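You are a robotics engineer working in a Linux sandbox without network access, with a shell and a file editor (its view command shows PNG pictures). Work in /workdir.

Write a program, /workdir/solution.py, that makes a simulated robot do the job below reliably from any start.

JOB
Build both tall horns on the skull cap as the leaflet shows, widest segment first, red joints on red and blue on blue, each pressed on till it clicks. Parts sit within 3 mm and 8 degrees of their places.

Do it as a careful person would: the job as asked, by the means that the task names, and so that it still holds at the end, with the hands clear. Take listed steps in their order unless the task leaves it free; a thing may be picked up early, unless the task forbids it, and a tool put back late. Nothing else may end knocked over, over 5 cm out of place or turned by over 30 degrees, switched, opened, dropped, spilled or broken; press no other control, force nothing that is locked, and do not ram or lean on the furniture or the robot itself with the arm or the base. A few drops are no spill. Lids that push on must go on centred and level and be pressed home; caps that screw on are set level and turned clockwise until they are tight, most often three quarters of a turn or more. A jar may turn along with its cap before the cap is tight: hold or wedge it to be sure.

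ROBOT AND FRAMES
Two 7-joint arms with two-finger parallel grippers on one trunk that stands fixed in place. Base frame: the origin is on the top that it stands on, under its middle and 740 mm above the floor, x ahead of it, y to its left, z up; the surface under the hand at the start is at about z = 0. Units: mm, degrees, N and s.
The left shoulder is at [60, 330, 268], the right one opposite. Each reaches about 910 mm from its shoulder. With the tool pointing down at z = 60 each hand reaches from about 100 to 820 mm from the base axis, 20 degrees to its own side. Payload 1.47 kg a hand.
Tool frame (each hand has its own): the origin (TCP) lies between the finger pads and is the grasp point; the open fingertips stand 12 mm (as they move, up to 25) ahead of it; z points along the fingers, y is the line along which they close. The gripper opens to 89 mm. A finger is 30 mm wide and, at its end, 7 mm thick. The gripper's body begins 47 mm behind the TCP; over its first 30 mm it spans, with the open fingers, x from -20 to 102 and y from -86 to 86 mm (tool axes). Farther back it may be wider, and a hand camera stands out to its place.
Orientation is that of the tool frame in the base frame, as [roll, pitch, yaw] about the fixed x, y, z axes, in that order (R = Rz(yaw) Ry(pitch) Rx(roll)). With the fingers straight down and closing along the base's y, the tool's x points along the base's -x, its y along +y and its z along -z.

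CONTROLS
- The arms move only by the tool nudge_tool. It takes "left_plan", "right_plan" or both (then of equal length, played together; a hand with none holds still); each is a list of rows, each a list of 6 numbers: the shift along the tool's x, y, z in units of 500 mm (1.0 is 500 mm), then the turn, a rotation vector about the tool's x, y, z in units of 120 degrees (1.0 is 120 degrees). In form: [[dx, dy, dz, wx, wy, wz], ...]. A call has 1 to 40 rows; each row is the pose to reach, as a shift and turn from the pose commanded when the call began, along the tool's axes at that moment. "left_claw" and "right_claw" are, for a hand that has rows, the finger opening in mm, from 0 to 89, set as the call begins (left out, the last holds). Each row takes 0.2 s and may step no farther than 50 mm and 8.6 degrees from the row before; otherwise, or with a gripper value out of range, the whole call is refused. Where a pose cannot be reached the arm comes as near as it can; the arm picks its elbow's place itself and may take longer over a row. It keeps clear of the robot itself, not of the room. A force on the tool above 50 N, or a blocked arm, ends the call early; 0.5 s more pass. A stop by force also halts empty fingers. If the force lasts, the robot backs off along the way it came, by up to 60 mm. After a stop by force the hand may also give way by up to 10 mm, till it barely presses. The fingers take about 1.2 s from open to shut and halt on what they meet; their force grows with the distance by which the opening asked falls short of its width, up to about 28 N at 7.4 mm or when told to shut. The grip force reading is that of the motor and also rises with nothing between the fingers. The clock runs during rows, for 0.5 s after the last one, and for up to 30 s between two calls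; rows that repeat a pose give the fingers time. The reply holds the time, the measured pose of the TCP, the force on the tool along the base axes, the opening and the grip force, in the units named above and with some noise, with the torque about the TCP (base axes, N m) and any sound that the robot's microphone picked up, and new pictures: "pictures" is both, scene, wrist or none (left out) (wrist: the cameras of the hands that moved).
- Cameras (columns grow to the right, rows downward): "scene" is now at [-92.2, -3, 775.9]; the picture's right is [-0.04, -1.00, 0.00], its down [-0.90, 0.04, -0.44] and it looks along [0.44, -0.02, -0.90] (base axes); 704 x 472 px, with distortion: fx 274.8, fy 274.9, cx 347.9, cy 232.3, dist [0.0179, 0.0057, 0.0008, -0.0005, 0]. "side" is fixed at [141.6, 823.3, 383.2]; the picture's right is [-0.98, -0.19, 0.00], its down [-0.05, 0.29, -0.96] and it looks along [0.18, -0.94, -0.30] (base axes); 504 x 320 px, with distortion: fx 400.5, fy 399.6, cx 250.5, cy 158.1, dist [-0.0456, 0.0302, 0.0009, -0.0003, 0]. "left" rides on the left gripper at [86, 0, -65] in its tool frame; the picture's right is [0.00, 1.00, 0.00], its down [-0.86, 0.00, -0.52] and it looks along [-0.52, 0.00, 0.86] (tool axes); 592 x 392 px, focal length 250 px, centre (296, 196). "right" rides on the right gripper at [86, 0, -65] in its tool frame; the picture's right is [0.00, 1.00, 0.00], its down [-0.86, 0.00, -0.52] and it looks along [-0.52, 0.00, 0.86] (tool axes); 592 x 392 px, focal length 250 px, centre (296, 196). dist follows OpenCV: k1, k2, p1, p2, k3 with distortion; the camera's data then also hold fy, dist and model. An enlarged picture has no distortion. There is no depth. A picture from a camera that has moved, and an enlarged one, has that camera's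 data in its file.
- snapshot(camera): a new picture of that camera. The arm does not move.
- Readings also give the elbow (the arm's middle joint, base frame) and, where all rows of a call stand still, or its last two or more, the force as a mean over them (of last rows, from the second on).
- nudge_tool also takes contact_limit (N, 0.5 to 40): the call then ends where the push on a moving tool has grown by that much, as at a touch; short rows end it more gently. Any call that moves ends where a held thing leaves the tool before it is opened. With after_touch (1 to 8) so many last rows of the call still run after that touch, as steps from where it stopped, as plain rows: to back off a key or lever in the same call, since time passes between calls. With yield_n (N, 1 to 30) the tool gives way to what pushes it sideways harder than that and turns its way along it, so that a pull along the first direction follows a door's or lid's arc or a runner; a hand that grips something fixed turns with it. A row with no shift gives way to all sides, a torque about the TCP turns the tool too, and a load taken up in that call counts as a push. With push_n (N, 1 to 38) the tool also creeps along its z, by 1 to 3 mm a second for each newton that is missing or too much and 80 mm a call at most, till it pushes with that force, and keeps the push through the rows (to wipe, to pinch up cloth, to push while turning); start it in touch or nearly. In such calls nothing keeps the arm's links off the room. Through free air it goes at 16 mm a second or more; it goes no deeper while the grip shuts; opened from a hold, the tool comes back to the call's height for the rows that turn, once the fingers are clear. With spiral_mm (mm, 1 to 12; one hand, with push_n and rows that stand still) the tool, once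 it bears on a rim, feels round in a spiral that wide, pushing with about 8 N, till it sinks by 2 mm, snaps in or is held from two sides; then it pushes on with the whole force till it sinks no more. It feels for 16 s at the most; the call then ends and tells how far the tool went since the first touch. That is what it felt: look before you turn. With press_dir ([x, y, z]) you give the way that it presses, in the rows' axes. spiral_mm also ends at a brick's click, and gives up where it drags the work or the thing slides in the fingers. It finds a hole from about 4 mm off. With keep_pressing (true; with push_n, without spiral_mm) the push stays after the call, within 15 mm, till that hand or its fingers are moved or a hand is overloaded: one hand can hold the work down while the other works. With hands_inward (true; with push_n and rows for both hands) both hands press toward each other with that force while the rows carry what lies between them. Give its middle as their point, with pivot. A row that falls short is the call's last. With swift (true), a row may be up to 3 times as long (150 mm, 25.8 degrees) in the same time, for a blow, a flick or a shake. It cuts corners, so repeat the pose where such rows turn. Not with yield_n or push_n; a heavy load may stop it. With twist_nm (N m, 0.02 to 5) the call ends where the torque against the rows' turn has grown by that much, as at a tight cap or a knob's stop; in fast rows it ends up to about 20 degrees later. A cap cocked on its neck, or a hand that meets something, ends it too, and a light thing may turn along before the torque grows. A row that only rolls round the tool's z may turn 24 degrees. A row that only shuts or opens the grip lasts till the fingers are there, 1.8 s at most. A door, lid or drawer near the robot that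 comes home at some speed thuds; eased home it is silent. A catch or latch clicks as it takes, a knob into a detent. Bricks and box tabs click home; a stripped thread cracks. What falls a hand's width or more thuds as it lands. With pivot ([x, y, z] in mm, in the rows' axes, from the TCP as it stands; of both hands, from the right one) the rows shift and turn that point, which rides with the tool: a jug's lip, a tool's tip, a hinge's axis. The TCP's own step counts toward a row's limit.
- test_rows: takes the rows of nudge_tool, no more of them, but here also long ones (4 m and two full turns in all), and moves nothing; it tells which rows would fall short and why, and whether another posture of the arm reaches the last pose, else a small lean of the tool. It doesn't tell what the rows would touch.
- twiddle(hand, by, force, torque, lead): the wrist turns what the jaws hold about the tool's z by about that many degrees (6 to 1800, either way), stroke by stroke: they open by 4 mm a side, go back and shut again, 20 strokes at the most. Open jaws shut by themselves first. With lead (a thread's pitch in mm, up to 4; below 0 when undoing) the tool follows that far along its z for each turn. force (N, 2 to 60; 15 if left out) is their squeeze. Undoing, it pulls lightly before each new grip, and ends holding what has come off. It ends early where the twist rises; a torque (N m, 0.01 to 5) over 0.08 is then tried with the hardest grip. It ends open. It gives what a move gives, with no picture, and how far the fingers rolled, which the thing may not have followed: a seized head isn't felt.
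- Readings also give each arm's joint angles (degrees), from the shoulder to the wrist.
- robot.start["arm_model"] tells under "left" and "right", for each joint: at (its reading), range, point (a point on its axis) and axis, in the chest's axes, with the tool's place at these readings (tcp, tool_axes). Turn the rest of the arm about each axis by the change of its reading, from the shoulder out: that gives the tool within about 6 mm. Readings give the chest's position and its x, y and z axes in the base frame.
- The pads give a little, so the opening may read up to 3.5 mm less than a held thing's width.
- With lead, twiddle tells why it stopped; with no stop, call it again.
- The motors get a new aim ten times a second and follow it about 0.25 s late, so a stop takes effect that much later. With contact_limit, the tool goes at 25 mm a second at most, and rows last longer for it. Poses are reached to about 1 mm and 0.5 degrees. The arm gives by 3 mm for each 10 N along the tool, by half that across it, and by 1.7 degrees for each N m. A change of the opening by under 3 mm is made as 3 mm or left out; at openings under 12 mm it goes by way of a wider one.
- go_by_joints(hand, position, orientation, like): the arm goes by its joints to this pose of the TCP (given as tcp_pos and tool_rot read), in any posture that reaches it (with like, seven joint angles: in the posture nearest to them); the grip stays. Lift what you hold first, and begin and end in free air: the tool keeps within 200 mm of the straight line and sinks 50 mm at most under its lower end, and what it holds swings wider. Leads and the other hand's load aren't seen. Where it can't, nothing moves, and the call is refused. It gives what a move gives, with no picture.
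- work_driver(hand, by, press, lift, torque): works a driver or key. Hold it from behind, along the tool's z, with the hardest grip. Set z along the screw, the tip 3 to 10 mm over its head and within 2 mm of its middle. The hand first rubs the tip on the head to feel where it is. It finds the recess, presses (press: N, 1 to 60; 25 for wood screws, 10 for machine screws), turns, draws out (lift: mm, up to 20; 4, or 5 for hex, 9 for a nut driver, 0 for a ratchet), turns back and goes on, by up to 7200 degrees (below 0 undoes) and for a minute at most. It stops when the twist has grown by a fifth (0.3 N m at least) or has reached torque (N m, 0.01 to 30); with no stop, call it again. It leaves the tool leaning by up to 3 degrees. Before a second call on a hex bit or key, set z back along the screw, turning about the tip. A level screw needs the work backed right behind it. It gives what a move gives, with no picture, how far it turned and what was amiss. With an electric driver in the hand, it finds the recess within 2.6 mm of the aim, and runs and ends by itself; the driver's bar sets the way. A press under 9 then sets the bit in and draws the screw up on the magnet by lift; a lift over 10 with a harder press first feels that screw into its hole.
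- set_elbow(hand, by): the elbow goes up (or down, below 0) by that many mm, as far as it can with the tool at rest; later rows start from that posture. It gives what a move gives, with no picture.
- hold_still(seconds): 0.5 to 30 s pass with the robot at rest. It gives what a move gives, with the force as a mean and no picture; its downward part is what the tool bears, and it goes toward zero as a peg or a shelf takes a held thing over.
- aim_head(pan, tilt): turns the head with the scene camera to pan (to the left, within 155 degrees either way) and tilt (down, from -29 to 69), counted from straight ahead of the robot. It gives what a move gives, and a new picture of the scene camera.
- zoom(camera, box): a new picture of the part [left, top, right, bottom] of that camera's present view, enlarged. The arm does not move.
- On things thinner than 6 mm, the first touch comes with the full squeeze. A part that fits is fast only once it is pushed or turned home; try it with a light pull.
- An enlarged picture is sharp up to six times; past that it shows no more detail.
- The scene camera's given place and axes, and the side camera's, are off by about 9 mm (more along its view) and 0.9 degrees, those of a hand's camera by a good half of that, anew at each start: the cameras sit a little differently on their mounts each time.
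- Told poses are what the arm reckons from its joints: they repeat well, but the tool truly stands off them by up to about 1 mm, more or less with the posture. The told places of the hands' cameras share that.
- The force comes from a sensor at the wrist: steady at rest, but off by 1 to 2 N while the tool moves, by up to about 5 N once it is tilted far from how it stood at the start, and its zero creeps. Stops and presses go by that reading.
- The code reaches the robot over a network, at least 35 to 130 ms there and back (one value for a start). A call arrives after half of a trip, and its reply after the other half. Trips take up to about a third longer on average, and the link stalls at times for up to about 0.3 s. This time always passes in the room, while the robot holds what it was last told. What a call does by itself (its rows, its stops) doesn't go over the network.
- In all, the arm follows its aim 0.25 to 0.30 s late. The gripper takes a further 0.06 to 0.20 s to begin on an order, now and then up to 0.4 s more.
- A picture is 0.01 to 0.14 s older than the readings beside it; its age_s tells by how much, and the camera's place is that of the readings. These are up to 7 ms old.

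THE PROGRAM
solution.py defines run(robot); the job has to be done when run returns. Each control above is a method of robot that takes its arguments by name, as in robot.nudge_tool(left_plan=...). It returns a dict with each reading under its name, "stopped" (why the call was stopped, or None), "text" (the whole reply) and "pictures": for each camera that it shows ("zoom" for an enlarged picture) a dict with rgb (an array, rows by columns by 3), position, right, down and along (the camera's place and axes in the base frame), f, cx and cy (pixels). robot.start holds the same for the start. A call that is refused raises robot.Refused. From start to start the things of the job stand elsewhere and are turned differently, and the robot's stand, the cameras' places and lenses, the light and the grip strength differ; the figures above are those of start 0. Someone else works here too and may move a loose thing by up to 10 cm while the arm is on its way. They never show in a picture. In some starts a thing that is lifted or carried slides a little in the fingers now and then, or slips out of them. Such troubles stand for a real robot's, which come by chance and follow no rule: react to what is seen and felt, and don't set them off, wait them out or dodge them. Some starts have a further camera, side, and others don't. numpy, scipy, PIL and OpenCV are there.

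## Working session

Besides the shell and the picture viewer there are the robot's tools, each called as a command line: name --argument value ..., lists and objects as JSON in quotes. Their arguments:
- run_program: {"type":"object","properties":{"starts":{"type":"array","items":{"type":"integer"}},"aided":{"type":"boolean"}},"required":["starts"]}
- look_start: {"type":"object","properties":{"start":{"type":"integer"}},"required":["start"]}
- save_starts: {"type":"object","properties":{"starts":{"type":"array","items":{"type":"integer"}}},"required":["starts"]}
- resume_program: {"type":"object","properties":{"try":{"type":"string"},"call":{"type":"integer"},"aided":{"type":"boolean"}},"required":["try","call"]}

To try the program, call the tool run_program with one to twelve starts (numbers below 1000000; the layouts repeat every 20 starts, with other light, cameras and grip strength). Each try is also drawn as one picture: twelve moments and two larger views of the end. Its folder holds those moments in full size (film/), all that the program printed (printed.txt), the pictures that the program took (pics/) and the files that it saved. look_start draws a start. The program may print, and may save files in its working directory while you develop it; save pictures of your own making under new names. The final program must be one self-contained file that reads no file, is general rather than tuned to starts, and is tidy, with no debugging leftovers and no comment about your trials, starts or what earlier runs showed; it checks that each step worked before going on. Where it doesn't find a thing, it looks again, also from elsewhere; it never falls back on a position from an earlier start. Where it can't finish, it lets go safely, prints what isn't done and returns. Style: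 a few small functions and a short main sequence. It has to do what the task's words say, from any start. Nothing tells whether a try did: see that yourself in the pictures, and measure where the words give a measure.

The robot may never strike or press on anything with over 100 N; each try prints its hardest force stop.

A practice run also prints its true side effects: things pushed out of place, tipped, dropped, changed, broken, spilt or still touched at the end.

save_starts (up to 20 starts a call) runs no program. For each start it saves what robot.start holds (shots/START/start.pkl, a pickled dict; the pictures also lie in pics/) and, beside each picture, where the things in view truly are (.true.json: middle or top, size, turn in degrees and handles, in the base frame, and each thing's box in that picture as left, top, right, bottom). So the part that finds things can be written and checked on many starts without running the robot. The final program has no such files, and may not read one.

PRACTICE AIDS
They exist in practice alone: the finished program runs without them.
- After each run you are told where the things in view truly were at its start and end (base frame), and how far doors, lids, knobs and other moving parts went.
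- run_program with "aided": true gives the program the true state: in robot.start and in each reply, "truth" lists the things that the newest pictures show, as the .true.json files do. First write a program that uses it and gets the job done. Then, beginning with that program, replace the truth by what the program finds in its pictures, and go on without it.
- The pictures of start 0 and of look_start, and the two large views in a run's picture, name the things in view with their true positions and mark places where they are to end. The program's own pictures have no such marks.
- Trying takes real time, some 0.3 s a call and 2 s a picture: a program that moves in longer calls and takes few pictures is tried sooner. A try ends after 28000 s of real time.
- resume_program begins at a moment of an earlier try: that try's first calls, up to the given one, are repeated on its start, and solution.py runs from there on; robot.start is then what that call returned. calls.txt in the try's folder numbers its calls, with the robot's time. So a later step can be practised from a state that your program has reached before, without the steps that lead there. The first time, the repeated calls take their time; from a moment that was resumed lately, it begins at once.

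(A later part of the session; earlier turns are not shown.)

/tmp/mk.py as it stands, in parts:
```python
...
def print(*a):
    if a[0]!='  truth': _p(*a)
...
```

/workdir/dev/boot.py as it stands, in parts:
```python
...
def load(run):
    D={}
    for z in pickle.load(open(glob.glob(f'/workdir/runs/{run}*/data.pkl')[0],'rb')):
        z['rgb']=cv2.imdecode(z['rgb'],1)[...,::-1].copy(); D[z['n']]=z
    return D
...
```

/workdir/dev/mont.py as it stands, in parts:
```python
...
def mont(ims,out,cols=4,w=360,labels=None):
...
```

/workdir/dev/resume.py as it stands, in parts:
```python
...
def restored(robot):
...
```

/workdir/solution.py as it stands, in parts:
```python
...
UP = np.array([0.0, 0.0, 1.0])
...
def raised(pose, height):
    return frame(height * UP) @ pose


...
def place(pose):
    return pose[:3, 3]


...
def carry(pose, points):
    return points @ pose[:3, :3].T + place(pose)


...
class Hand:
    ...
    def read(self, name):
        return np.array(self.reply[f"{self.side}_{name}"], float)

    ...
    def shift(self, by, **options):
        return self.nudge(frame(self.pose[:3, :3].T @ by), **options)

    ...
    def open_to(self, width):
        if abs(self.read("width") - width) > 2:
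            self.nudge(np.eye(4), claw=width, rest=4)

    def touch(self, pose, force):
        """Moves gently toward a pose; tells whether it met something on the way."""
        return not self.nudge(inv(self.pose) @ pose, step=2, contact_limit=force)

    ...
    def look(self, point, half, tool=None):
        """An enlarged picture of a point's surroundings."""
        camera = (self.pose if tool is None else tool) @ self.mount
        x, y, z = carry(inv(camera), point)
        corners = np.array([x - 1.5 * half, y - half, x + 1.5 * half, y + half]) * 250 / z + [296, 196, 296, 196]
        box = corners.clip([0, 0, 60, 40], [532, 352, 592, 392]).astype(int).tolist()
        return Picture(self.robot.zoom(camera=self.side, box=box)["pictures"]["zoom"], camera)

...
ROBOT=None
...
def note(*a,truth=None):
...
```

```bash
cd /workdir && cat dev/t4.py; ls runs | tail -20; sed -n '/^645 /,/^690 /p' runs/040_start8/log.txt | cut -c1-260
```

```text
def run(robot):
    site=restored(robot); hand=site.hands[1]
    hand.reply=robot.hold_still(seconds=0.5)
    base=pointing_down(place(hand.pose),yaw_of(hand.pose)+180)
    lean=unit(np.array([20.1,-7.1,0]))
    for up in (1,7,13,20,28):
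        hand.open_to(36)
        hand.go(frame(up*UP+lean*up*0.33)@base,rest=3)
        rest=hand.read("wrist_force")
        hand.open_to(0); z0=hand.pose[2,3]; out=[]; w=hand.read("width")
        for k in range(16):
            hand.shift(np.r_[0.2*(hand.read("wrist_force")-rest)[:2],-1.5],rest=2); f=hand.read("wrist_force")-rest
            out.append((round(z0-hand.pose[2,3],1),round(f[2]),round(float(hand.read("width")),1)))
            if f[2]>42 or z0-hand.pose[2,3]>6: break
        note('cap',up,w,hand.read("grasp_force"),[tuple(map(float,o)) for o in out])
        hand.shift(0.3*f[2]*UP)
    hand.open_to(36); hand.shift(70*UP)
    hand.look(place(base),50)
028_start0
029_start0
030_start0
031_start0
032_start0
033_start0
034_start0
035_start0
036_start0
037_start0
038_start0
039_start0
040_start1
040_start2
040_start3
040_start4
040_start5
040_start6
040_start7
040_start8
645 zoom {'camera': 'left', 'box': [155, 217, 440, 392]}
   # pick left between the fingers [ 328.7  135.5   10.2] 55.03 0.55 0.69 | true [334.0, 133.0, 36.0] yaw err 0.0 tilt 0 z [9.0, 63.0]
646 nudge_tool {'left_plan': [0.0, 0.0, 0.0, 0.0, 0.0, 0.0, 5], 'left_claw': 0.0} -> 843.2 [331.8, 134.7, 38.0] [-179.7, 0.4, 173.5] F [-0.3, -0.2, -0.4] M [0.04, -0.05, 0.02] w 20.5 q [22, -2, 14, 157, 1, 24, -152] []
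647 nudge_tool {'left_plan': [-0.6, -0.4, -80.0, 0.0, 0.0, 0.0, 6]} -> 845.0 [332.6, 134.5, 118.7] [-179.7, 0.4, 173.5] F [-0.2, -0.3, -0.3] M [0.05, -0.03, 0.02] w 20.5 q [23, -17, 13, 154, 5, 42, -155] []
648 zoom {'camera': 'left', 'box': [152, 217, 438, 392]}
   #   in hand [ 0.2 -0.2 -0. ] [-0.   0.1  0.3] 0.60 | true [334.0, 132.0, 116.0] yaw err -0.7 tilt 0 z [89.0, 143.0]
   #   in hand [ 0.3 -0.5 -0.3] [-0.6 -0.1  0.6] 0.64 | true [334.0, 132.0, 116.0] yaw err -0.3 tilt 0 z [89.0, 143.0]
649 go_by_joints {'hand': 'left', 'position': [399.1, 181.4, 138.6], 'like': [24.8, -13.7, -0.2, 148.1, -3.1, 42.4, -146.6], 'orientation': [179.9, 3.8, -173.3]} -> 846.9 [399.2, 181.4, 139.3] [179.9, 3.8, -173.1] F [-0.3, -0.5, -0.2] M [0.07, -0.03, 0.02] w 2
650 go_by_joints {'hand': 'left', 'position': [339.2, 38.9, 325.9], 'like': [33.7, -15.4, 11.0, 116.6, 2.6, 78.2, -108.0], 'orientation': [-179.7, 0.5, -151.8]} -> 848.4 [339.3, 39.3, 326.7] [-179.6, 0.5, -152.1] F [-0.3, 0.0, -0.1] M [0.01, -0.04, 0.02] w 20.
651 nudge_tool {'left_plan': [0.3, -0.3, 0.8, -0.1, 0.0, -0.3, 4]} -> 849.8 [339.6, 39.2, 325.6] [-179.6, 0.5, -151.6] F [-0.3, -0.3, -0.5] M [0.05, -0.04, 0.02] w 20.5 q [31, -16, 13, 117, 3, 78, -108] []
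652 zoom {'camera': 'left', 'box': [153, 218, 438, 392]}
   #   in hand [ 0.  -0.1 -0. ] [-0.   0.   0.1] 0.55 | true [342.0, 38.0, 323.0] yaw err -0.6 tilt 0 z [296.0, 350.0]
   #   in hand [ 0.2 -0.5 -0.4] [-0.7 -0.3  0.4] 0.57 | true [342.0, 38.0, 323.0] yaw err -0.4 tilt 0 z [296.0, 350.0]
653 zoom {'camera': 'left', 'box': [228, 126, 370, 221]}
   # joint [ 0.4 -0.1 -0. ] [ 0.  0.  0.] 0.63 
654 nudge_tool {'left_plan': [0.8, 0.8, 59.7, -0.2, 0.0, 0.4, 5]} -> 851.6 [338.9, 39.3, 265.6] [-179.8, 0.4, -152.0] F [-0.1, -0.3, -0.5] M [0.05, -0.02, 0.02] w 20.5 q [32, -15, 13, 126, 3, 68, -109] []
655 zoom {'camera': 'left', 'box': [153, 218, 438, 392]}
   #   in hand [-0.2  0.2 -0. ] [-0.   0.   0.1] 0.56 | true [342.0, 38.0, 263.0] yaw err -0.9 tilt 0 z [236.0, 290.0]
   #   in hand [ 1.2 -2.  -0.3] [ 0.8  0.3 -0.3] 0.51 | true [342.0, 38.0, 263.0] yaw err -1.3 tilt 0 z [236.0, 290.0]
656 nudge_tool {'left_plan': [-0.5, -0.0, 6.7, 0.0, -0.1, 0.1, 4]} -> 853.1 [339.0, 39.5, 259.1] [-179.8, 0.4, -152.0] F [-0.3, -0.1, -0.2] M [0.02, -0.03, 0.02] w 20.5 q [32, -14, 14, 127, 3, 67, -109] []
657 nudge_tool {'contact_limit': 4, 'left_plan': [-0.3, -0.1, 16.2, 0.0, -0.1, 0.1, 10]} -> 854.9 [339.7, 38.7, 252.9] [-179.8, 0.4, -152.0] F [-0.5, -0.7, 0.1] M [0.04, -0.02, 0.01] w 20.5 q [32, -14, 14, 127, 3, 66, -109] ["stopped in row 6 (left hand): the 
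   # touch [-0.8 -0.2  7. ] [-0.2 -0.6  0.3] 
658 nudge_tool {'left_plan': [0.1, -0.1, 3.0, 0.0, 0.0, 0.0, 5]} -> 856.5 [339.6, 38.9, 252.9] [-179.9, 0.8, -152.0] F [0.3, 0.5, 4.5] M [0.04, 0.0, 0.02] w 20.5 q [32, -14, 14, 127, 3, 66, -108] []
659 nudge_tool {'left_plan': [-0.1, 0.1, 2.2, 0.0, 0.0, 0.0, 4]} -> 857.8 [339.6, 39.0, 252.3] [-179.8, 0.7, -152.0] F [-0.6, 0.1, 6.3] M [0.0, -0.04, 0.01] w 20.5 q [32, -14, 14, 127, 3, 66, -108] []
660 nudge_tool {'left_plan': [0.1, 0.1, 1.6, 0.0, 0.0, 0.0, 4]} -> 859.2 [339.8, 39.0, 252.1] [-179.8, 0.8, -152.0] F [-0.9, 0.6, 9.7] M [0.04, -0.01, 0.0] w 20.5 q [32, -14, 14, 128, 3, 66, -108] []
661 nudge_tool {'left_plan': [0.1, 0.2, 0.8, 0.0, 0.0, 0.0, 3]} -> 860.4 [339.8, 39.0, 252.1] [-179.8, 0.8, -152.0] F [-0.9, 0.5, 9.4] M [0.06, -0.03, 0.01] w 20.5 q [32, -14, 14, 128, 3, 66, -108] []
662 nudge_tool {'left_plan': [0.1, 0.2, 0.8, 0.0, 0.0, 0.0, 3]} -> 861.6 [340.0, 39.1, 252.0] [-179.7, 0.8, -152.0] F [-1.3, 1.2, 11.4] M [0.03, -0.01, 0.01] w 20.5 q [32, -14, 14, 128, 3, 66, -108] []
663 nudge_tool {'left_plan': [-0.6, -0.2, -7.5, 0.0, 0.0, 0.0, 3]} -> 862.8 [339.2, 39.3, 252.4] [179.9, 0.7, -152.0] F [-0.2, -0.7, 0.7] M [0.05, -0.03, 0.02] w 20.5 q [32, -14, 14, 127, 3, 66, -108] []
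   # eased [-0.   0.2  6.5] False 
664 nudge_tool {'left_plan': [-0.5, 0.1, -13.5, 0.3, 0.2, 0.1, 3]} -> 864.0 [339.7, 40.2, 265.8] [-179.7, 0.4, -152.0] F [-0.3, -0.4, -0.4] M [0.07, -0.03, 0.02] w 20.5 q [32, -15, 13, 126, 3, 68, -109] []
665 zoom {'camera': 'left', 'box': [153, 217, 438, 392]}
   #   in hand [-0.1  0.  -0. ] [-0.   0.   0.1] 0.56 | true [343.0, 39.0, 264.0] yaw err -0.8 tilt 0 z [237.0, 291.0]
   #   in hand [ 1.4 -2.3 -0.3] [ 0.8  0.2 -0.4] 0.51 | true [343.0, 39.0, 264.0] yaw err -1.2 tilt 0 z [237.0, 291.0]
666 nudge_tool {'left_plan': [0.6, -0.4, 6.9, -0.1, -0.1, 0.2, 4]} -> 865.4 [338.9, 39.1, 258.5] [-179.8, 0.4, -152.5] F [-0.1, 0.0, -0.4] M [0.01, -0.01, 0.02] w 20.5 q [32, -14, 13, 127, 3, 67, -109] []
667 nudge_tool {'contact_limit': 4, 'left_plan': [-0.6, 0.2, 15.6, -0.0, -0.1, -0.3, 9]} -> 867.1 [339.7, 39.4, 252.8] [-179.6, 0.4, -152.5] F [-0.4, -1.3, -0.3] M [0.11, -0.01, 0.02] w 20.5 q [32, -14, 13, 128, 3, 66, -109] ["stopped in row 6 (left hand): the
   # touch [-0.2 -0.3  6.9] [-0.3 -1.3  0.1] 
668 nudge_tool {'left_plan': [0.2, -0.2, 3.0, 0.0, 0.0, 0.0, 5]} -> 868.7 [340.3, 39.1, 252.5] [-179.5, 0.5, -152.5] F [-0.8, 0.5, 4.9] M [0.07, 0.03, 0.02] w 20.5 q [32, -14, 13, 128, 3, 66, -109] []
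669 nudge_tool {'left_plan': [0.1, 0.2, 1.8, 0.0, 0.0, 0.0, 4]} -> 870.1 [340.2, 39.0, 252.2] [-179.5, 0.5, -152.4] F [-0.2, 0.7, 6.0] M [0.1, -0.01, 0.01] w 20.5 q [32, -14, 13, 128, 3, 66, -109] []
670 nudge_tool {'left_plan': [-0.0, 0.1, 1.7, 0.0, 0.0, 0.0, 4]} -> 871.5 [340.3, 38.8, 252.0] [-179.4, 0.5, -152.5] F [-0.3, 1.1, 7.8] M [0.13, 0.02, 0.01] w 20.5 q [32, -14, 13, 128, 3, 66, -109] []
671 nudge_tool {'left_plan': [-0.1, 0.2, 1.1, 0.0, 0.0, 0.0, 3]} -> 872.6 [340.6, 39.1, 251.9] [-179.7, 0.5, -152.0] F [-1.1, 0.8, 9.6] M [0.07, 0.0, 0.01] w 20.5 q [32, -14, 13, 127, 3, 66, -109] []
672 nudge_tool {'left_plan': [0.1, 0.2, 0.8, 0.0, 0.0, 0.0, 3]} -> 873.8 [340.7, 39.1, 251.9] [-179.7, 0.5, -152.0] F [-1.2, 0.9, 11.5] M [0.1, 0.05, 0.01] w 20.5 q [32, -14, 13, 127, 3, 66, -109] []
673 nudge_tool {'left_plan': [-1.0, -1.3, -7.5, 0.0, 0.0, 0.0, 3]} -> 875.0 [340.4, 38.9, 252.0] [180.0, 0.3, -152.0] F [-0.7, -0.8, 0.4] M [0.03, 0.01, 0.01] w 20.5 q [32, -14, 13, 127, 3, 66, -109] []
   # eased [-0.6 -0.9  6.1] False 
674 nudge_tool {'left_plan': [0.5, 1.0, -13.9, 0.2, -0.2, 0.2, 3]} -> 876.2 [339.1, 39.6, 266.1] [-179.9, 0.7, -152.5] F [-0.2, -0.3, -0.9] M [0.06, -0.03, 0.01] w 20.5 q [32, -15, 13, 126, 3, 68, -109] []
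675 zoom {'camera': 'left', 'box': [153, 217, 438, 392]}
   #   in hand [ 0. -0. -0.] [ 0. -0. -0.] 0.55 | true [342.0, 38.0, 264.0] yaw err -0.3 tilt 0 z [237.0, 291.0]
   #   in hand [ 1.4 -2.2 -0.3] [ 0.9  0.2 -0.5] 0.52 | true [342.0, 38.0, 264.0] yaw err -0.7 tilt 0 z [237.0, 291.0]
676 nudge_tool {'left_plan': [-0.2, -0.2, 7.2, 0.1, 0.2, -0.3, 4]} -> 877.7 [339.9, 39.7, 259.1] [-179.4, 0.5, -152.0] F [-0.1, -0.2, -0.6] M [0.03, -0.01, 0.02] w 20.5 q [32, -15, 13, 127, 3, 67, -109] []
677 nudge_tool {'contact_limit': 4, 'left_plan': [0.6, 0.3, 16.2, -0.4, 0.0, 0.2, 10]} -> 879.5 [340.1, 39.6, 252.8] [-179.4, 0.4, -152.0] F [-0.8, -1.1, -0.2] M [0.07, -0.05, 0.02] w 20.5 q [32, -14, 13, 128, 3, 66, -109] ["stopped in row 6 (left hand): the f
   # touch [-0.2 -0.7  6.9] [-0.7 -0.9  0.4] 
678 nudge_tool {'left_plan': [0.2, -0.1, 3.0, 0.0, 0.0, 0.0, 5]} -> 881.1 [340.3, 39.1, 252.5] [-179.7, 0.8, -152.0] F [0.2, 0.3, 4.7] M [0.11, 0.0, 0.02] w 20.5 q [32, -14, 14, 127, 3, 66, -108] []
679 nudge_tool {'left_plan': [-0.1, 0.1, 1.8, 0.0, 0.0, 0.0, 4]} -> 882.5 [340.7, 39.0, 252.2] [-179.6, 0.7, -152.0] F [-0.7, 0.0, 6.5] M [0.06, -0.01, 0.01] w 20.5 q [32, -14, 14, 128, 3, 66, -108] []
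680 nudge_tool {'left_plan': [0.1, 0.1, 1.5, 0.0, 0.0, 0.0, 3]} -> 883.6 [340.9, 39.2, 252.1] [-179.6, 0.5, -152.0] F [-0.4, 0.2, 7.9] M [0.08, 0.05, 0.01] w 20.5 q [32, -14, 13, 128, 3, 66, -109] []
681 nudge_tool {'left_plan': [0.0, 0.1, 1.0, 0.0, 0.0, 0.0, 3]} -> 884.8 [341.1, 39.2, 252.0] [-179.5, 0.5, -152.0] F [-0.8, 0.5, 9.5] M [0.07, 0.05, 0.01] w 20.5 q [32, -14, 13, 128, 3, 66, -109] []
682 nudge_tool {'left_plan': [-1.0, -1.0, -6.5, 0.0, 0.0, 0.0, 3]} -> 886.0 [340.9, 38.9, 252.2] [-179.9, 0.3, -152.0] F [-0.8, -0.6, 0.3] M [0.03, -0.03, 0.01] w 20.5 q [32, -14, 13, 127, 3, 66, -109] []
   # eased [-0.7 -1.4  6.3] False 
683 nudge_tool {'left_plan': [0.2, 0.0, 3.0, 0.0, 0.0, 0.0, 5]} -> 887.6 [341.1, 38.7, 252.4] [-179.8, 0.4, -152.0] F [-1.7, 0.8, 5.3] M [0.07, 0.0, 0.01] w 20.5 q [32, -14, 13, 127, 3, 66, -109] []
684 nudge_tool {'left_plan': [0.2, 0.3, 1.8, 0.0, 0.0, 0.0, 4]} -> 889.0 [341.0, 38.8, 252.3] [-179.7, 0.4, -152.0] F [-0.8, 1.1, 6.8] M [0.09, 0.02, 0.0] w 20.5 q [32, -14, 13, 127, 3, 66, -109] []
685 nudge_tool {'left_plan': [0.0, 0.3, 1.8, 0.0, 0.0, 0.0, 4]} -> 890.3 [340.7, 39.2, 251.6] [-179.6, 0.4, -152.0] F [-1.3, 0.6, 9.4] M [0.11, 0.04, 0.01] w 20.5 q [32, -14, 13, 128, 3, 66, -109] []
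686 nudge_tool {'left_plan': [0.1, 0.3, 1.8, 0.0, 0.0, 0.0, 4]} -> 891.7 [340.7, 39.4, 251.2] [-179.6, 0.4, -152.0] F [-2.1, 1.7, 11.8] M [0.09, 0.07, 0.01] w 20.5 q [32, -14, 13, 128, 3, 66, -109] []
687 nudge_tool {'left_plan': [0.2, 0.5, 1.8, 0.0, 0.0, 0.0, 4]} -> 893.1 [341.1, 39.7, 250.6] [-179.6, 0.4, -152.0] F [-3.0, 2.6, 14.3] M [0.12, 0.1, 0.0] w 20.5 q [32, -14, 13, 128, 3, 66, -109] []
688 nudge_tool {'left_plan': [0.3, 0.8, 1.8, 0.0, 0.0, 0.0, 4]} -> 894.5 [340.9, 39.9, 250.4] [-179.4, 0.5, -152.0] F [-2.2, 3.0, 16.2] M [0.11, 0.06, 0.01] w 20.5 q [32, -14, 13, 128, 3, 65, -109] []
689 nudge_tool {'left_plan': [0.1, 0.8, 1.8, 0.0, 0.0, 0.0, 4]} -> 895.9 [340.8, 40.3, 249.9] [-179.2, 0.6, -152.0] F [-2.4, 2.6, 18.7] M [0.09, 0.13, 0.0] w 20.5 q [32, -14, 13, 128, 3, 65, -109] []
690 nudge_tool {'left_plan': [0.2, 0.7, 1.8, 0.0, 0.0, 0.0, 4]} -> 897.2 [340.6, 40.5, 249.8] [-179.1, 0.7, -152.0] F [-1.7, 2.5, 20.3] M [0.12, 0.09, 0.01] w 20.5 q [32, -15, 13, 128, 3, 65, -109] []
```

```bash
cd /workdir && cat dev/mock2.py dev/mont.py; for s in 1 3 5 8; do echo == $s; grep -A22 "PART 6" runs/040_start$s/notes.txt | grep -E "PART|touch|eased|pressed|sits|SNAP|way" | cut -c1-200; done; nproc
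```

```text
import pickle, json, time
class Mock:
    class Refused(Exception): pass
    def __init__(s,i):
        s.start=pickle.load(open(f'shots/{i}/start.pkl','rb')); s.K={k:Arm(k) for k in ('left','right')}
        s.q={k:np.array(s.start[k+'_joint angles']) for k in s.K}; s.log=[]; s.w={k:89 for k in s.K}
    def reply(s):
        r=dict(stopped=None,text='',clock=0,truth=[])
        for k in s.K:
            p,R=s.K[k].forward(s.q[k])[2:]
            r.update({k+'_tcp_pos':list(p),k+'_tool_rot':Rotation.from_matrix(R).as_euler('xyz',degrees=True),k+'_joint angles':list(s.q[k]),k+'_wrist_force':[0,0,0],k+'_moment':0,k+'_width':s.w[k],k+'_grasp_force':0})
        return r
    def go_by_joints(s,hand,position,orientation,like): s.q[hand]=np.array(like); s.log.append((hand[0],np.round(like).astype(int).tolist(),np.round(position).astype(int).tolist())); return s.reply()
    def nudge_tool(s,**a):
        for k in s.K:
            if k+'_claw' in a: s.w[k]=a[k+'_claw']
            if k+'_plan' in a:
                p,R=s.K[k].forward(s.q[k])[2:]; P=np.eye(4); P[:3,:3]=R; P[:3,3]=p
                for row in a[k+'_plan']:
                    row=np.array(row); N=s.K[k].postures(P@frame(row[:3]*500,row[3:]*120))
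                    s.q[k]=N[distances(s.q[k][None],N).argmin()]
        return s.reply()
import numpy as np, cv2
def mont(ims,out,cols=4,w=360,labels=None):
    ims=[cv2.resize(i,(w,int(i.shape[0]*w/i.shape[1])),interpolation=cv2.INTER_AREA) for i in ims]
    h=max(i.shape[0] for i in ims); W=np.zeros((h*((len(ims)+cols-1)//cols),w*cols,3),np.uint8)
    for k,i in enumerate(ims):
        i=i.copy()
        if labels: cv2.putText(i,str(labels[k]),(3,14),0,0.45,(255,255,255),1)
        W[(k//cols)*h:(k//cols)*h+i.shape[0],(k%cols)*w:(k%cols+1)*w]=i
    cv2.imwrite(out,W[...,::-1])
== 1
[617] PART 6 -1 
[624] way left (0, 0, 1) 
[652] way left (0, 0, -1) 
[673] touch [-0.7 -0.6  6. ] [-0.1  0.2  0.3] 
[691] PART 6 1 
[698] way left (0, 0, 1) 
[719] touch [ 0.9  0.4  6.6] [-0.2  0.3  0.7] 
[726] eased [ 1.3  2.1  4.3] False 
[734] SNAP between [-1.3, 0.4, 17.1] [-0.2, -0.4, 13.6]
[735] pressed [ 1.4  2.7 -0.7] True 
[738] sits [ 0.4  0.2  0. ] [-0.   0.  -0.1] 0.52 | true [293.0, -109.0, 244.0] yaw err 1.1 tilt 0 z [217.0, 271.0]
== 3
[580] PART 6 -1 
[587] way left (0, 0, -1) 
[608] touch [-1.1 -0.6  6.8] [-0.5  0.2  0.9] 
[612] eased [ 0.7 -0.1  6.4] False 
[616] touch [-0.8 -0.3  7. ] [ 0.5 -0.1  0.5] 
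[621] eased [-0.1 -0.9  6.3] False 
[625] touch [-0.4 -0.5  7.1] [-0.3 -0.1  0.5] 
[630] eased [ 0.1 -0.6  6. ] False 
[645] PART 6 1 
[653] way left (0, 0, 1) 
[674] touch [ 0.5  0.2  6.5] [-0.1  0.   0.7] 
[679] eased [ 1.2  1.   5.6] False 
[689] SNAP between [0.8, 0.9, 24.5] [1.5, -0.6, 20.9]
[690] pressed [ 1.5  2.2 -1. ] True 
[693] sits [-0.  -0.1  0. ] [-0.   0.  -1.2] 0.51 | true [293.0, -109.0, 244.0] yaw err 1.0 tilt 1 z [217.0, 271.0]
== 5
[624] PART 6 -1 
[631] way left (0, 0, 1) 
[652] touch [-0.7 -0.7  6.7] [-0.1 -0.4  0.2] 
[656] eased [-0.3 -0.7  6.4] False 
[660] touch [-0.4 -0.2  6.7] [-0.2 -0.4  0.3] 
[664] eased [-0.3 -0.4  6.2] False 
[668] touch [-0.4 -0.3  6.9] [-0.1 -0.6 -0.2] 
[674] eased [-0.4 -1.1  6. ] False 
[689] PART 6 1 
[697] way left (0, 0, -1) 
[718] touch [ 0.8 -0.4  6.4] [-0.2  0.4  0.4] 
[724] eased [ 0.5  0.2  5.4] False 
[734] SNAP between [-2.1, 1.9, 22.3] [-0.5, 0.5, 18.5]
[735] pressed [ 0.9 -0.1 -0.9] True 
[738] sits [ 0.3  0.2 -0. ] [-0.1  0.  -2.4] 0.52 | true [293.0, -109.0, 244.0] yaw err 0.9 tilt 1 z [217.0, 271.0]
== 8
[630] PART 6 -1 
[636] way left (0, 0, 1) 
[657] touch [-0.8 -0.2  7. ] [-0.2 -0.6  0.3] 
[663] eased [-0.   0.2  6.5] False 
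[667] touch [-0.2 -0.3  6.9] [-0.3 -1.3  0.1] 
[673] eased [-0.6 -0.9  6.1] False 
[677] touch [-0.2 -0.7  6.9] [-0.7 -0.9  0.4] 
[682] eased [-0.7 -1.4  6.3] False 
[698] PART 6 1 
[707] way left (0, 0, 1) 
[728] touch [ 0.9  0.   7. ] [ 0.  -0.2  0.5] 
[734] eased [ 1.1  1.3  5.6] False 
[746] SNAP between [-0.4, 0.5, 23.8] [0.0, -0.9, 22.2]
[747] pressed [ 1.6  2.5 -1.1] True 
[750] sits [ 0.2  0.3  0.1] [-0.   0.   0.3] 0.58 | true [343.0, -158.0, 244.0] yaw err 0.0 tilt 2 z [216.0, 271.0]
2
```

```bash
cd /workdir && sed -n '/^690 /,/^699 /p' runs/040_start8/log.txt | cut -c1-330; python - <<'E'
import json
t=json.load(open('shots/0/pics/000_scene.true.json')) if 0 else None
import glob
f=glob.glob('shots/0/**/*scene*.true.json',recursive=True)[0]
t=json.load(open(f))
for u in (t if isinstance(t,list) else t.get('things',t))[:30]: print(u)
E
```

```text
690 nudge_tool {'left_plan': [0.2, 0.7, 1.8, 0.0, 0.0, 0.0, 4]} -> 897.2 [340.6, 40.5, 249.8] [-179.1, 0.7, -152.0] F [-1.7, 2.5, 20.3] M [0.12, 0.09, 0.01] w 20.5 q [32, -15, 13, 128, 3, 65, -109] []
691 nudge_tool {'left_plan': [0.1, 0.7, 1.8, 0.0, 0.0, 0.0, 4]} -> 898.6 [340.7, 40.6, 249.4] [-179.0, 0.7, -152.0] F [-1.8, 2.8, 21.9] M [0.12, 0.1, 0.01] w 20.5 q [32, -15, 13, 129, 3, 65, -109] []
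692 nudge_tool {'left_plan': [0.0, 0.7, 1.8, 0.0, 0.0, 0.0, 4]} -> 900.0 [340.7, 41.1, 248.5] [-178.8, 0.8, -151.9] F [-0.5, 2.0, 24.0] M [0.06, 0.08, 0.01] w 20.5 q [32, -15, 13, 129, 3, 64, -109] []
693 nudge_tool {'left_plan': [-0.1, 0.5, 1.8, 0.0, 0.0, 0.0, 4]} -> 901.4 [340.8, 41.3, 245.4] [-178.8, 0.9, -151.9] F [-0.3, 0.6, 21.7] M [0.09, -0.05, 0.03] w 20.8 q [32, -15, 13, 130, 3, 64, -109] []
694 nudge_tool {'left_plan': [-0.0, 0.2, 1.8, 0.0, 0.0, 0.0, 4]} -> 902.8 [341.2, 41.3, 245.2] [-178.7, 0.9, -152.0] F [-1.5, 1.0, 24.3] M [0.13, -0.01, 0.01] w 20.8 q [32, -15, 13, 130, 3, 64, -109] ['heard: snap']
695 nudge_tool {'left_plan': [-2.6, -3.9, -15.7, 0.0, 0.0, 0.0, 6]} -> 904.6 [340.7, 39.6, 245.9] [-179.7, 0.3, -152.1] F [-2.7, -2.2, 1.9] M [0.02, -0.04, 0.02] w 20.8 q [32, -14, 13, 128, 3, 65, -109] []
   # pressed [-0.  -1.2  0. ] True 
696 nudge_tool {'left_plan': [0.0, 0.0, 0.0, 0.0, 0.0, 0.0, 5], 'left_claw': 36.53702714150624} -> 906.5 [341.9, 41.8, 244.7] [-179.7, 0.3, -152.1] F [-0.2, -0.7, -0.2] M [0.11, -0.03, 0.02] w 36.5 q [32, -14, 13, 128, 3, 65, -109] []
697 nudge_tool {'left_plan': [-0.0, -0.0, -80.0, -0.0, 0.0, 0.0, 8]} -> 908.7 [340.4, 41.6, 325.2] [-179.7, 0.3, -152.1] F [-0.1, -0.5, -0.4] M [0.08, 0.0, 0.02] w 36.5 q [32, -16, 12, 117, 3, 78, -109] []
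698 zoom {'camera': 'left', 'box': [202, 143, 386, 265]}
   # sits [-0.2 -0.2  0. ] [ 0.  -0.  -2.6] 0.48 | true [345.0, 39.0, 244.0] yaw err -1.0 tilt 7 z [215.0, 273.0]
   # PART 6 1 
699 go_by_joints {'hand': 'left', 'position': [358.8, 330.0, 437.0], 'like': [0.0, -30.0, 0.0, 110.0, 0.0, 100.0, -90.0], 'orientation': [180.0, 0.0, -90.0]} -> 911.0 [359.0, 328.8, 437.2] [179.9, -0.2, -90.1] F [-0.2, -0.3, -0.3] M [0.06, -0.02, 0.01] w 36.5 q [-1, -30, 1, 110, 0, 100, -90] []
{'name': 'red-jointed horn segment', 'centre': [365.0, 230.0, 27.0], 'size': [54.0, 54.0, 36.0], 'yaw': -81.0, 'tilt': 0, 'foot_top_z': [9.0, 45.0], 'box': [259, 204, 278, 222]}
{'name': 'red-jointed horn segment', 'centre': [274.0, 281.0, 27.0], 'size': [52.0, 49.0, 36.0], 'yaw': -62.0, 'tilt': 0, 'foot_top_z': [9.0, 45.0], 'box': [239, 232, 259, 248]}
{'name': 'red-jointed horn segment', 'centre': [194.0, 164.0, 27.0], 'size': [51.0, 46.0, 36.0], 'yaw': -71.0, 'tilt': 0, 'foot_top_z': [9.0, 45.0], 'box': [277, 255, 297, 272]}
{'name': 'red-jointed horn segment', 'centre': [363.0, 320.0, 26.0], 'size': [49.0, 42.0, 35.0], 'yaw': -109.0, 'tilt': 0, 'foot_top_z': [9.0, 44.0], 'box': [231, 207, 248, 223]}
{'name': 'red-jointed horn segment', 'centre': [195.0, 254.0, 26.0], 'size': [44.0, 38.0, 35.0], 'yaw': -104.0, 'tilt': 0, 'foot_top_z': [9.0, 44.0], 'box': [247, 256, 264, 272]}
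{'name': 'red-jointed horn segment', 'centre': [361.0, 144.0, 26.0], 'size': [35.0, 33.0, 35.0], 'yaw': -64.0, 'tilt': 0, 'foot_top_z': [9.0, 44.0], 'box': [289, 207, 302, 219]}
{'name': 'red-jointed horn tip', 'centre': [283.0, 183.0, 36.0], 'size': [23.0, 32.0, 54.0], 'yaw': -125.0, 'tilt': 0, 'foot_top_z': [9.0, 63.0], 'box': [278, 224, 286, 242]}
{'name': 'blue-jointed horn segment', 'centre': [275.0, -300.0, 27.0], 'size': [54.0, 54.0, 36.0], 'yaw': -67.0, 'tilt': 0, 'foot_top_z': [9.0, 45.0], 'box': [432, 222, 451, 240]}
{'name': 'blue-jointed horn segment', 'centre': [361.0, -161.0, 27.0], 'size': [52.0, 49.0, 36.0], 'yaw': -69.0, 'tilt': 0, 'foot_top_z': [9.0, 45.0], 'box': [384, 200, 401, 218]}
{'name': 'blue-jointed horn segment', 'centre': [361.0, -339.0, 27.0], 'size': [51.0, 46.0, 36.0], 'yaw': -92.0, 'tilt': 0, 'foot_top_z': [9.0, 45.0], 'box': [439, 199, 458, 215]}
{'name': 'blue-jointed horn segment', 'centre': [278.0, -210.0, 26.0], 'size': [49.0, 42.0, 35.0], 'yaw': -104.0, 'tilt': 0, 'foot_top_z': [9.0, 44.0], 'box': [403, 224, 421, 239]}
{'name': 'blue-jointed horn segment', 'centre': [366.0, -255.0, 26.0], 'size': [44.0, 38.0, 35.0], 'yaw': -105.0, 'tilt': 0, 'foot_top_z': [9.0, 44.0], 'box': [414, 199, 430, 213]}
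{'name': 'blue-jointed horn segment', 'centre': [194.0, -274.0, 26.0], 'size': [35.0, 33.0, 35.0], 'yaw': -107.0, 'tilt': 0, 'foot_top_z': [9.0, 44.0], 'box': [431, 250, 446, 263]}
{'name': 'blue-jointed horn tip', 'centre': [200.0, -181.0, 36.0], 'size': [23.0, 32.0, 54.0], 'yaw': -94.0, 'tilt': 0, 'foot_top_z': [9.0, 63.0], 'box': [402, 245, 411, 263]}
{'name': 'tall horn leaflet', 'centre': [543.0, -53.0, 133.0], 'size': [420.0, 193.0, 265.0], 'yaw': -96.0, 'tilt': 0, 'foot_top_z': [0.0, 265.0], 'box': [282, 87, 435, 194]}
{'name': 'skull cap', 'centre': [260.0, -10.0, 37.0], 'size': [210.0, 130.0, 55.0], 'yaw': -90.0, 'tilt': 0, 'foot_top_z': [9.0, 64.0], 'box': [311, 219, 383, 263]}
```

```bash
cd /workdir && cat > dev/t5.py <<'E'
MODE='steps'
def tipstate(hand,tag,rest=0):
    hand.look(carry(hand.pose,24*UP),40)
    T=[u for u in ROBOT.truth if 'red-jointed horn tip' in u['name']]
    note(tag,place(hand.pose),hand.read('tool_rot'),hand.read('wrist_force')-rest,hand.read('moment')*100,hand.read('width'),hand.snapped,[(u['centre'],u['yaw'],u['tilt'],u['foot_top_z']) for u in T])
def run(robot):
    site=restored(robot); hand=site.hands[1]
    hand.reply=robot.hold_still(seconds=0.5)
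    rest=hand.read('wrist_force'); p0=hand.pose
    tipstate(hand,'start',rest)
    hand.touch(raised(p0,-16),4)
    tipstate(hand,'touch',rest)
    for k in range(22):
        hand.shift(-1.8*UP,step=1.5,rest=2)
        tipstate(hand,'step',rest)
        if hand.snapped: break
    hand.open_to(36); tipstate(hand,'open',rest)
    hand.shift(70*UP); hand.look(place(p0)-30*UP,50)
E
python dev/resume.py 040_start8 656 6 6 dev/t5.py && python -m py_compile solution.py
```

```text
(no output)
```

resume_program --try "040_start8" --call 656 --aided true

```text
start 8: the program ran to its end; ended at 877 s after 31 calls; force stops 0; side effects: none; picture: runs/041_start8/film.png
truly, at the start (base frame, mm): red-jointed horn segment middle [415.0, 180.0, 27.0], turned -81.0 degrees; red-jointed horn segment middle [324.0, 231.0, 27.0], turned -62.0 degrees; red-jointed horn segment middle [244.0, 114.0, 27.0], turned -71.0 degrees; red-jointed horn segment middle [413.0, 270.0, 26.0], turned -109.0 degrees; red-jointed horn segment middle [245.0, 204.0, 26.0], turned -104.0 degrees; red-jointed horn segment middle [411.0, 94.0, 26.0], turned -64.0 degrees; red-jointed horn tip middle [333.0, 133.0, 36.0], turned -125.0 degrees; blue-jointed horn segment middle [325.0, -350.0, 27.0], turned -67.0 degrees; blue-jointed horn segment middle [411.0, -211.0, 27.0], turned -69.0 degrees; blue-jointed horn segment middle [411.0, -389.0, 27.0], turned -92.0 degrees; blue-jointed horn segment middle [328.0, -260.0, 26.0], turned -104.0 degrees; blue-jointed horn segment middle [416.0, -305.0, 26.0], turned -105.0 degrees; blue-jointed horn segment middle [244.0, -324.0, 26.0], turned -107.0 degrees; blue-jointed horn tip middle [250.0, -231.0, 36.0], turned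 -94.0 degrees; tall horn leaflet middle [592.0, 15.0, 133.0], turned -91.0 degrees; skull cap middle [310.0, -60.0, 37.0], turned -90.0 degrees
truly, at the end (base frame, mm): red-jointed horn segment middle [312.0, -14.0, 73.0], turned -90.0 degrees; red-jointed horn segment middle [312.0, -11.0, 100.0], turned -88.0 degrees; red-jointed horn segment middle [315.0, -3.0, 127.0], turned -89.0 degrees; red-jointed horn segment middle [319.0, 8.0, 153.0], turned -90.0 degrees; red-jointed horn segment middle [325.0, 20.0, 180.0], turned -89.0 degrees; red-jointed horn segment middle [332.0, 31.0, 207.0], turned -90.0 degrees; red-jointed horn tip middle [345.0, 39.0, 244.0], turned -89.0 degrees; blue-jointed horn segment middle [312.0, -106.0, 73.0], turned -90.0 degrees; blue-jointed horn segment middle [312.0, -110.0, 100.0], turned -90.0 degrees; blue-jointed horn segment middle [315.0, -117.0, 127.0], turned -89.0 degrees; blue-jointed horn segment middle [319.0, -128.0, 153.0], turned -91.0 degrees; blue-jointed horn segment middle [325.0, -140.0, 180.0], turned -90.0 degrees; blue-jointed horn segment middle [332.0, -151.0, 207.0], turned -90.0 degrees; blue-jointed horn tip middle [251.0, -231.0, 36.0], turned -94.0 degrees; skull cap middle [312.0, -60.0, 37.0], turned -90.0 degrees; tall horn board middle [331.0, -60.0, 5.0], turned -90.0 degrees
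calls 31 clock 877.3
```

```bash
cd /workdir && cat runs/041_start8/notes.txt | cut -c1-220; ls runs/041_start8 runs/041_start8/pics | head -60
```

```text
[3] start [ 338.7   39.2  259.3] [-179.8    0.4 -152. ] [ 0.  0.  0.] [ 0. -3.  2.] 20.5 False [([342.0, 38.0, 257.0], -89.0, 0, [230.0, 284.0])] 
[5] touch [ 339.7   38.6  252.5] [-179.8    0.4 -152. ] [-0.5 -0.4  0.7] [ 1. -2.  1.] 20.5 False [([342.0, 38.0, 250.0], -89.0, 0, [223.0, 277.0])] 
[7] step [ 339.7   39.   252.8] [-179.8    0.4 -152. ] [-0.1 -0.1  2.3] [ 7. -2.  2.] 20.5 False [([342.0, 38.0, 251.0], -89.0, 0, [224.0, 278.0])] 
[9] step [ 339.6   39.   252.6] [-179.7    0.5 -152. ] [ 0.3  0.4  4.6] [ 9. -3.  2.] 20.5 False [([342.0, 38.0, 250.0], -89.0, 0, [223.0, 277.0])] 
[11] step [ 339.9   39.   252. ] [-179.5    0.5 -152. ] [-0.8  0.2  7.8] [ 4. -2.  1.] 20.5 False [([343.0, 38.0, 250.0], -89.0, 0, [223.0, 277.0])] 
[13] step [ 340.1   38.7  252. ] [-179.6    0.5 -152. ] [-0.8  2.  10. ] [ 6.  1.  1.] 20.5 False [([343.0, 38.0, 250.0], -89.0, 0, [223.0, 277.0])] 
[15] step [ 340.5   38.8  251.8] [-179.5    0.5 -152. ] [-2.1  2.9 13.5] [ 15.   1.   0.] 20.5 False [([343.0, 38.0, 250.0], -89.0, 0, [223.0, 277.0])] 
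[17] step [ 340.6   39.2  251.5] [-179.6    0.6 -152. ] [-1.3  2.9 16.3] [ 12.   7.   0.] 20.5 False [([344.0, 38.0, 249.0], -89.0, 0, [222.0, 276.0])] 
[19] step [ 340.8   38.9  251.5] [-179.6    0.7 -151.9] [-1.5  4.5 19. ] [19.  8. -1.] 20.5 False [([344.0, 38.0, 249.0], -89.0, 0, [222.0, 276.0])] 
[21] step [ 341.2   39.3  249.6] [-179.7    0.7 -151.9] [-2.2  5.6 19.1] [ 18.  10.   1.] 20.5 False [([345.0, 38.0, 247.0], -89.0, 2, [220.0, 275.0])] 
[23] step [ 341.5   39.2  249.5] [-179.6    0.7 -151.9] [-2.9  6.5 21.6] [ 23.  12.   0.] 20.5 False [([345.0, 38.0, 247.0], -89.0, 2, [220.0, 275.0])] 
[25] step [ 341.6   39.4  249.1] [-179.5    0.7 -151.9] [-2.8  7.1 23.8] [ 19.  10.   0.] 20.5 False [([346.0, 39.0, 247.0], -89.0, 4, [219.0, 275.0])] 
[26] SNAP between [-3.0, 7.1, 23.5] [-2.8, 6.7, 21.1]
[27] step [ 341.6   39.   245.8] [-179.5    0.8 -151.9] [-2.6  6.7 21.4] [20.  6. -1.] 20.5 True [([347.0, 39.0, 243.0], -89.0, 8, [214.0, 273.0])] 
[29] open [ 340.5   39.3  246.1] [-179.6    0.8 -151.9] [ 0.1  0.  -0.1] [ 1. -1.  2.] 35.6 True [([345.0, 39.0, 244.0], -89.0, 7, [215.0, 273.0])] 
runs/041_start8:
calls.txt
data.pkl
film
film.png
log.txt
notes.txt
pics
printed.txt
solution.py

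runs/041_start8/pics:
713_scene.json
713_scene.png
715_zoom.json
715_zoom.png
717_zoom.json
717_zoom.png
719_zoom.json
719_zoom.png
721_zoom.json
721_zoom.png
723_zoom.json
723_zoom.png
725_zoom.json
725_zoom.png
727_zoom.json
727_zoom.png
729_zoom.json
729_zoom.png
731_zoom.json
731_zoom.png
733_zoom.json
733_zoom.png
735_zoom.json
735_zoom.png
737_zoom.json
737_zoom.png
739_zoom.json
739_zoom.png
741_zoom.json
741_zoom.png
743_zoom.json
743_zoom.png
```

```bash
cd /workdir && grep -E "PART|touch|eased|pressed|SNAP|sits" runs/040_start3/notes.txt | cut -c1-170 | head -90; python - <<'E'
exec(open('/workdir/dev/boot.py').read())
D=load('041_start8'); ks=sorted(D)
mont([D[k]['rgb'] for k in (3,5,15,19,23,25,27,29,31)],'/tmp/m.png',3,520,[3,5,15,19,23,25,27,29,31])
E
```

```text
[75] PART 0 -1 
[100] touch [-0.1 -0.5  1.5] [-0.1  0.5  0.9] 
[104] eased [-0.1 -0.4  1.4] False 
[113] SNAP between [-1.5, 2.9, 27.2] [-2.0, 1.3, 26.6]
[114] pressed [-0.4 -0.3 -2. ] True 
[117] sits [-0.3 -0.   0. ] [ 0.   0.1 -0.7] 0.58 | true [260.0, 36.0, 73.0] yaw err 1.0 tilt 0 z [55.0, 91.0]
[117] PART 0 1 
[144] touch [ 0.2  0.2  1.3] [ 0.2 -0.2 -0.2] 
[148] eased [ 0.6  0.3  1.2] False 
[156] SNAP between [-3.4, 2.6, 23.9] [-2.8, 4.2, 26.3]
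[157] pressed [ 0.1  0.2 -0.2] True 
[160] sits [ 0.4 -0.   0.1] [ 0.  -0.1  0.2] 0.49 | true [260.0, -56.0, 73.0] yaw err -0.1 tilt 0 z [55.0, 91.0]
[160] PART 1 -1 
[188] touch [-0.2 -0.7  6.1] [-0.2  0.2  0.6] 
[192] eased [ 0.1 -0.3  1.2] False 
[201] SNAP between [-4.2, 3.1, 32.3] [-3.6, 2.1, 33.8]
[202] pressed [-0.1 -0.3 -0.3] True 
[205] sits [-0.3 -0.4 -0.1] [-0.   0.1  1.6] 0.62 | true [261.0, 39.0, 100.0] yaw err -2.1 tilt 0 z [82.0, 118.0]
[205] PART 1 1 
[231] touch [ 0.   0.4  0.9] [-0.3  0.2  0.4] 
[235] eased [ 0.3  0.1  0.9] False 
[241] SNAP between [-3.2, -5.0, 22.2] [-1.5, -3.8, 22.9]
[242] pressed [-0.   0.3 -0.4] True 
[245] sits [-0.1  0.   0.1] [ 0.  -0.1 -1.2] 0.51 | true [261.0, -60.0, 100.0] yaw err 1.3 tilt 0 z [82.0, 118.0]
[245] PART 2 -1 
[272] touch [ 0.2 -0.1  0.7] [-0.5  0.   1.1] 
[276] eased [ 0.3 -0.4  0.7] False 
[282] SNAP between [-0.5, 3.3, 21.5] [-1.2, 2.7, 23.5]
[283] pressed [-0.  -0.6 -0.5] True 
[286] sits [-0.1 -0.2 -0.2] [ 0.   0.   0.2] 0.49 | true [264.0, 46.0, 127.0] yaw err 0.2 tilt 0 z [109.0, 145.0]
[286] PART 2 1 
[313] touch [ 0.   0.3  6. ] [ 0.1  0.3 -0.2] 
[319] eased [-0.3  0.3  0.6] False 
[327] SNAP between [-3.4, -3.3, 28.2] [-2.0, -3.7, 29.5]
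[328] pressed [-0.2  0.2 -0.6] True 
[331] sits [-0.4  0.5 -0.2] [-0.   0.  -1.5] 0.59 | true [264.0, -67.0, 127.0] yaw err -0.0 tilt 0 z [109.0, 145.0]
[331] PART 3 -1 
[358] touch [-0.2  0.   1.2] [ 0.1  0.3  1. ] 
[362] eased [-0.1 -0.5  1.2] False 
[368] SNAP between [-1.8, 3.3, 18.8] [-1.9, 2.2, 20.5]
[369] pressed [-0.1 -0.4 -0.2] True 
[372] sits [-0.3  0.6  0.1] [ 0.  0. -3.] 0.50 | true [269.0, 57.0, 153.0] yaw err -0.0 tilt 0 z [136.0, 171.0]
[372] PART 3 1 
[399] touch [ 0.4  0.5  1.3] [-0.6 -0.2  1.1] 
[403] eased [ 0.4  0.   1.2] False 
[409] SNAP between [-3.0, -3.3, 20.8] [-1.7, -1.9, 20.3]
[410] pressed [ 0.5  0.2 -0.2] True 
[413] sits [-0.2  0.6  0.1] [-0.   0.  -3.1] 0.51 | true [269.0, -78.0, 153.0] yaw err 1.1 tilt 0 z [136.0, 171.0]
[413] PART 4 -1 
[440] touch [ 0.1 -0.4  1. ] [ 0.   0.5  0.8] 
[444] eased [ 0.6 -0.9  1.1] False 
[452] SNAP between [-3.2, 1.6, 25.3] [-2.0, 0.5, 27.1]
[453] pressed [ 0.2 -0.2 -0.6] True 
[456] sits [-0.1  0.2  0. ] [ 0.   0.  -3.3] 0.49 | true [275.0, 70.0, 180.0] yaw err 0.9 tilt 0 z [163.0, 198.0]
[456] PART 4 1 
[483] touch [ 0.   0.3  0.8] [-0.3 -0.3  0.9] 
[488] eased [ 0.3  0.4  0.7] False 
[494] SNAP between [-1.6, -2.4, 19.4] [-2.2, -3.1, 22.0]
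[495] pressed [ 0.2  0.5 -0.7] True 
[498] sits [ 0.4  0.1 -0. ] [ 0.  -0.   1.6] 0.48 | true [274.0, -90.0, 180.0] yaw err 0.1 tilt 0 z [163.0, 198.0]
[498] PART 5 -1 
[525] touch [-0.3 -0.3  0.4] [-0.8 -0.1  0.9] 
[529] eased [-0.4 -0.3  0.4] False 
[536] SNAP between [-1.6, 2.9, 22.8] [-1.8, 1.5, 22.9]
[537] pressed [-0.1 -0.1 -1.2] True 
[540] sits [-0.2 -0.3 -0. ] [-0.  -0.   1.3] 0.48 | true [282.0, 80.0, 207.0] yaw err 0.0 tilt 0 z [190.0, 225.0]
[540] PART 5 1 
[567] touch [-0.1  0.5  0.5] [ 0.  -0.5  1.1] 
[571] eased [ 0.   0.6  0.4] False 
[576] SNAP between [-1.3, -3.1, 19.5] [-1.2, -2.7, 23.0]
[577] pressed [ 0.2  0.5 -0.8] True 
[580] sits [-0.7  0.6 -0. ] [-0.   0.  -1.2] 0.51 | true [282.0, -101.0, 207.0] yaw err -1.0 tilt 0 z [190.0, 225.0]
[580] PART 6 -1 
[608] touch [-1.1 -0.6  6.8] [-0.5  0.2  0.9] 
[612] eased [ 0.7 -0.1  6.4] False 
[616] touch [-0.8 -0.3  7. ] [ 0.5 -0.1  0.5] 
[621] eased [-0.1 -0.9  6.3] False 
[625] touch [-0.4 -0.5  7.1] [-0.3 -0.1  0.5] 
[630] eased [ 0.1 -0.6  6. ] False 
[641] SNAP between [-0.9, 2.2, 26.5] [0.8, -0.2, 22.8]
[642] pressed [ 0.7 -0.3 -1.1] True 
[645] sits [-0.  -0.4 -0. ] [ 0.1  0.   0.9] 0.56 | true [293.0, 87.0, 244.0] yaw err -1.0 tilt 0 z [217.0, 271.0]
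[645] PART 6 1 
[674] touch [ 0.5  0.2  6.5] [-0.1  0.   0.7] 
[679] eased [ 1.2  1.   5.6] False 
[689] SNAP between [0.8, 0.9, 24.5] [1.5, -0.6, 20.9]
[690] pressed [ 1.5  2.2 -1. ] True 
[693] sits [-0.  -0.1  0. ] [-0.   0.  -1.2] 0.51 | true [293.0, -109.0, 244.0] yaw err 1.0 tilt 1 z [217.0, 271.0]
```

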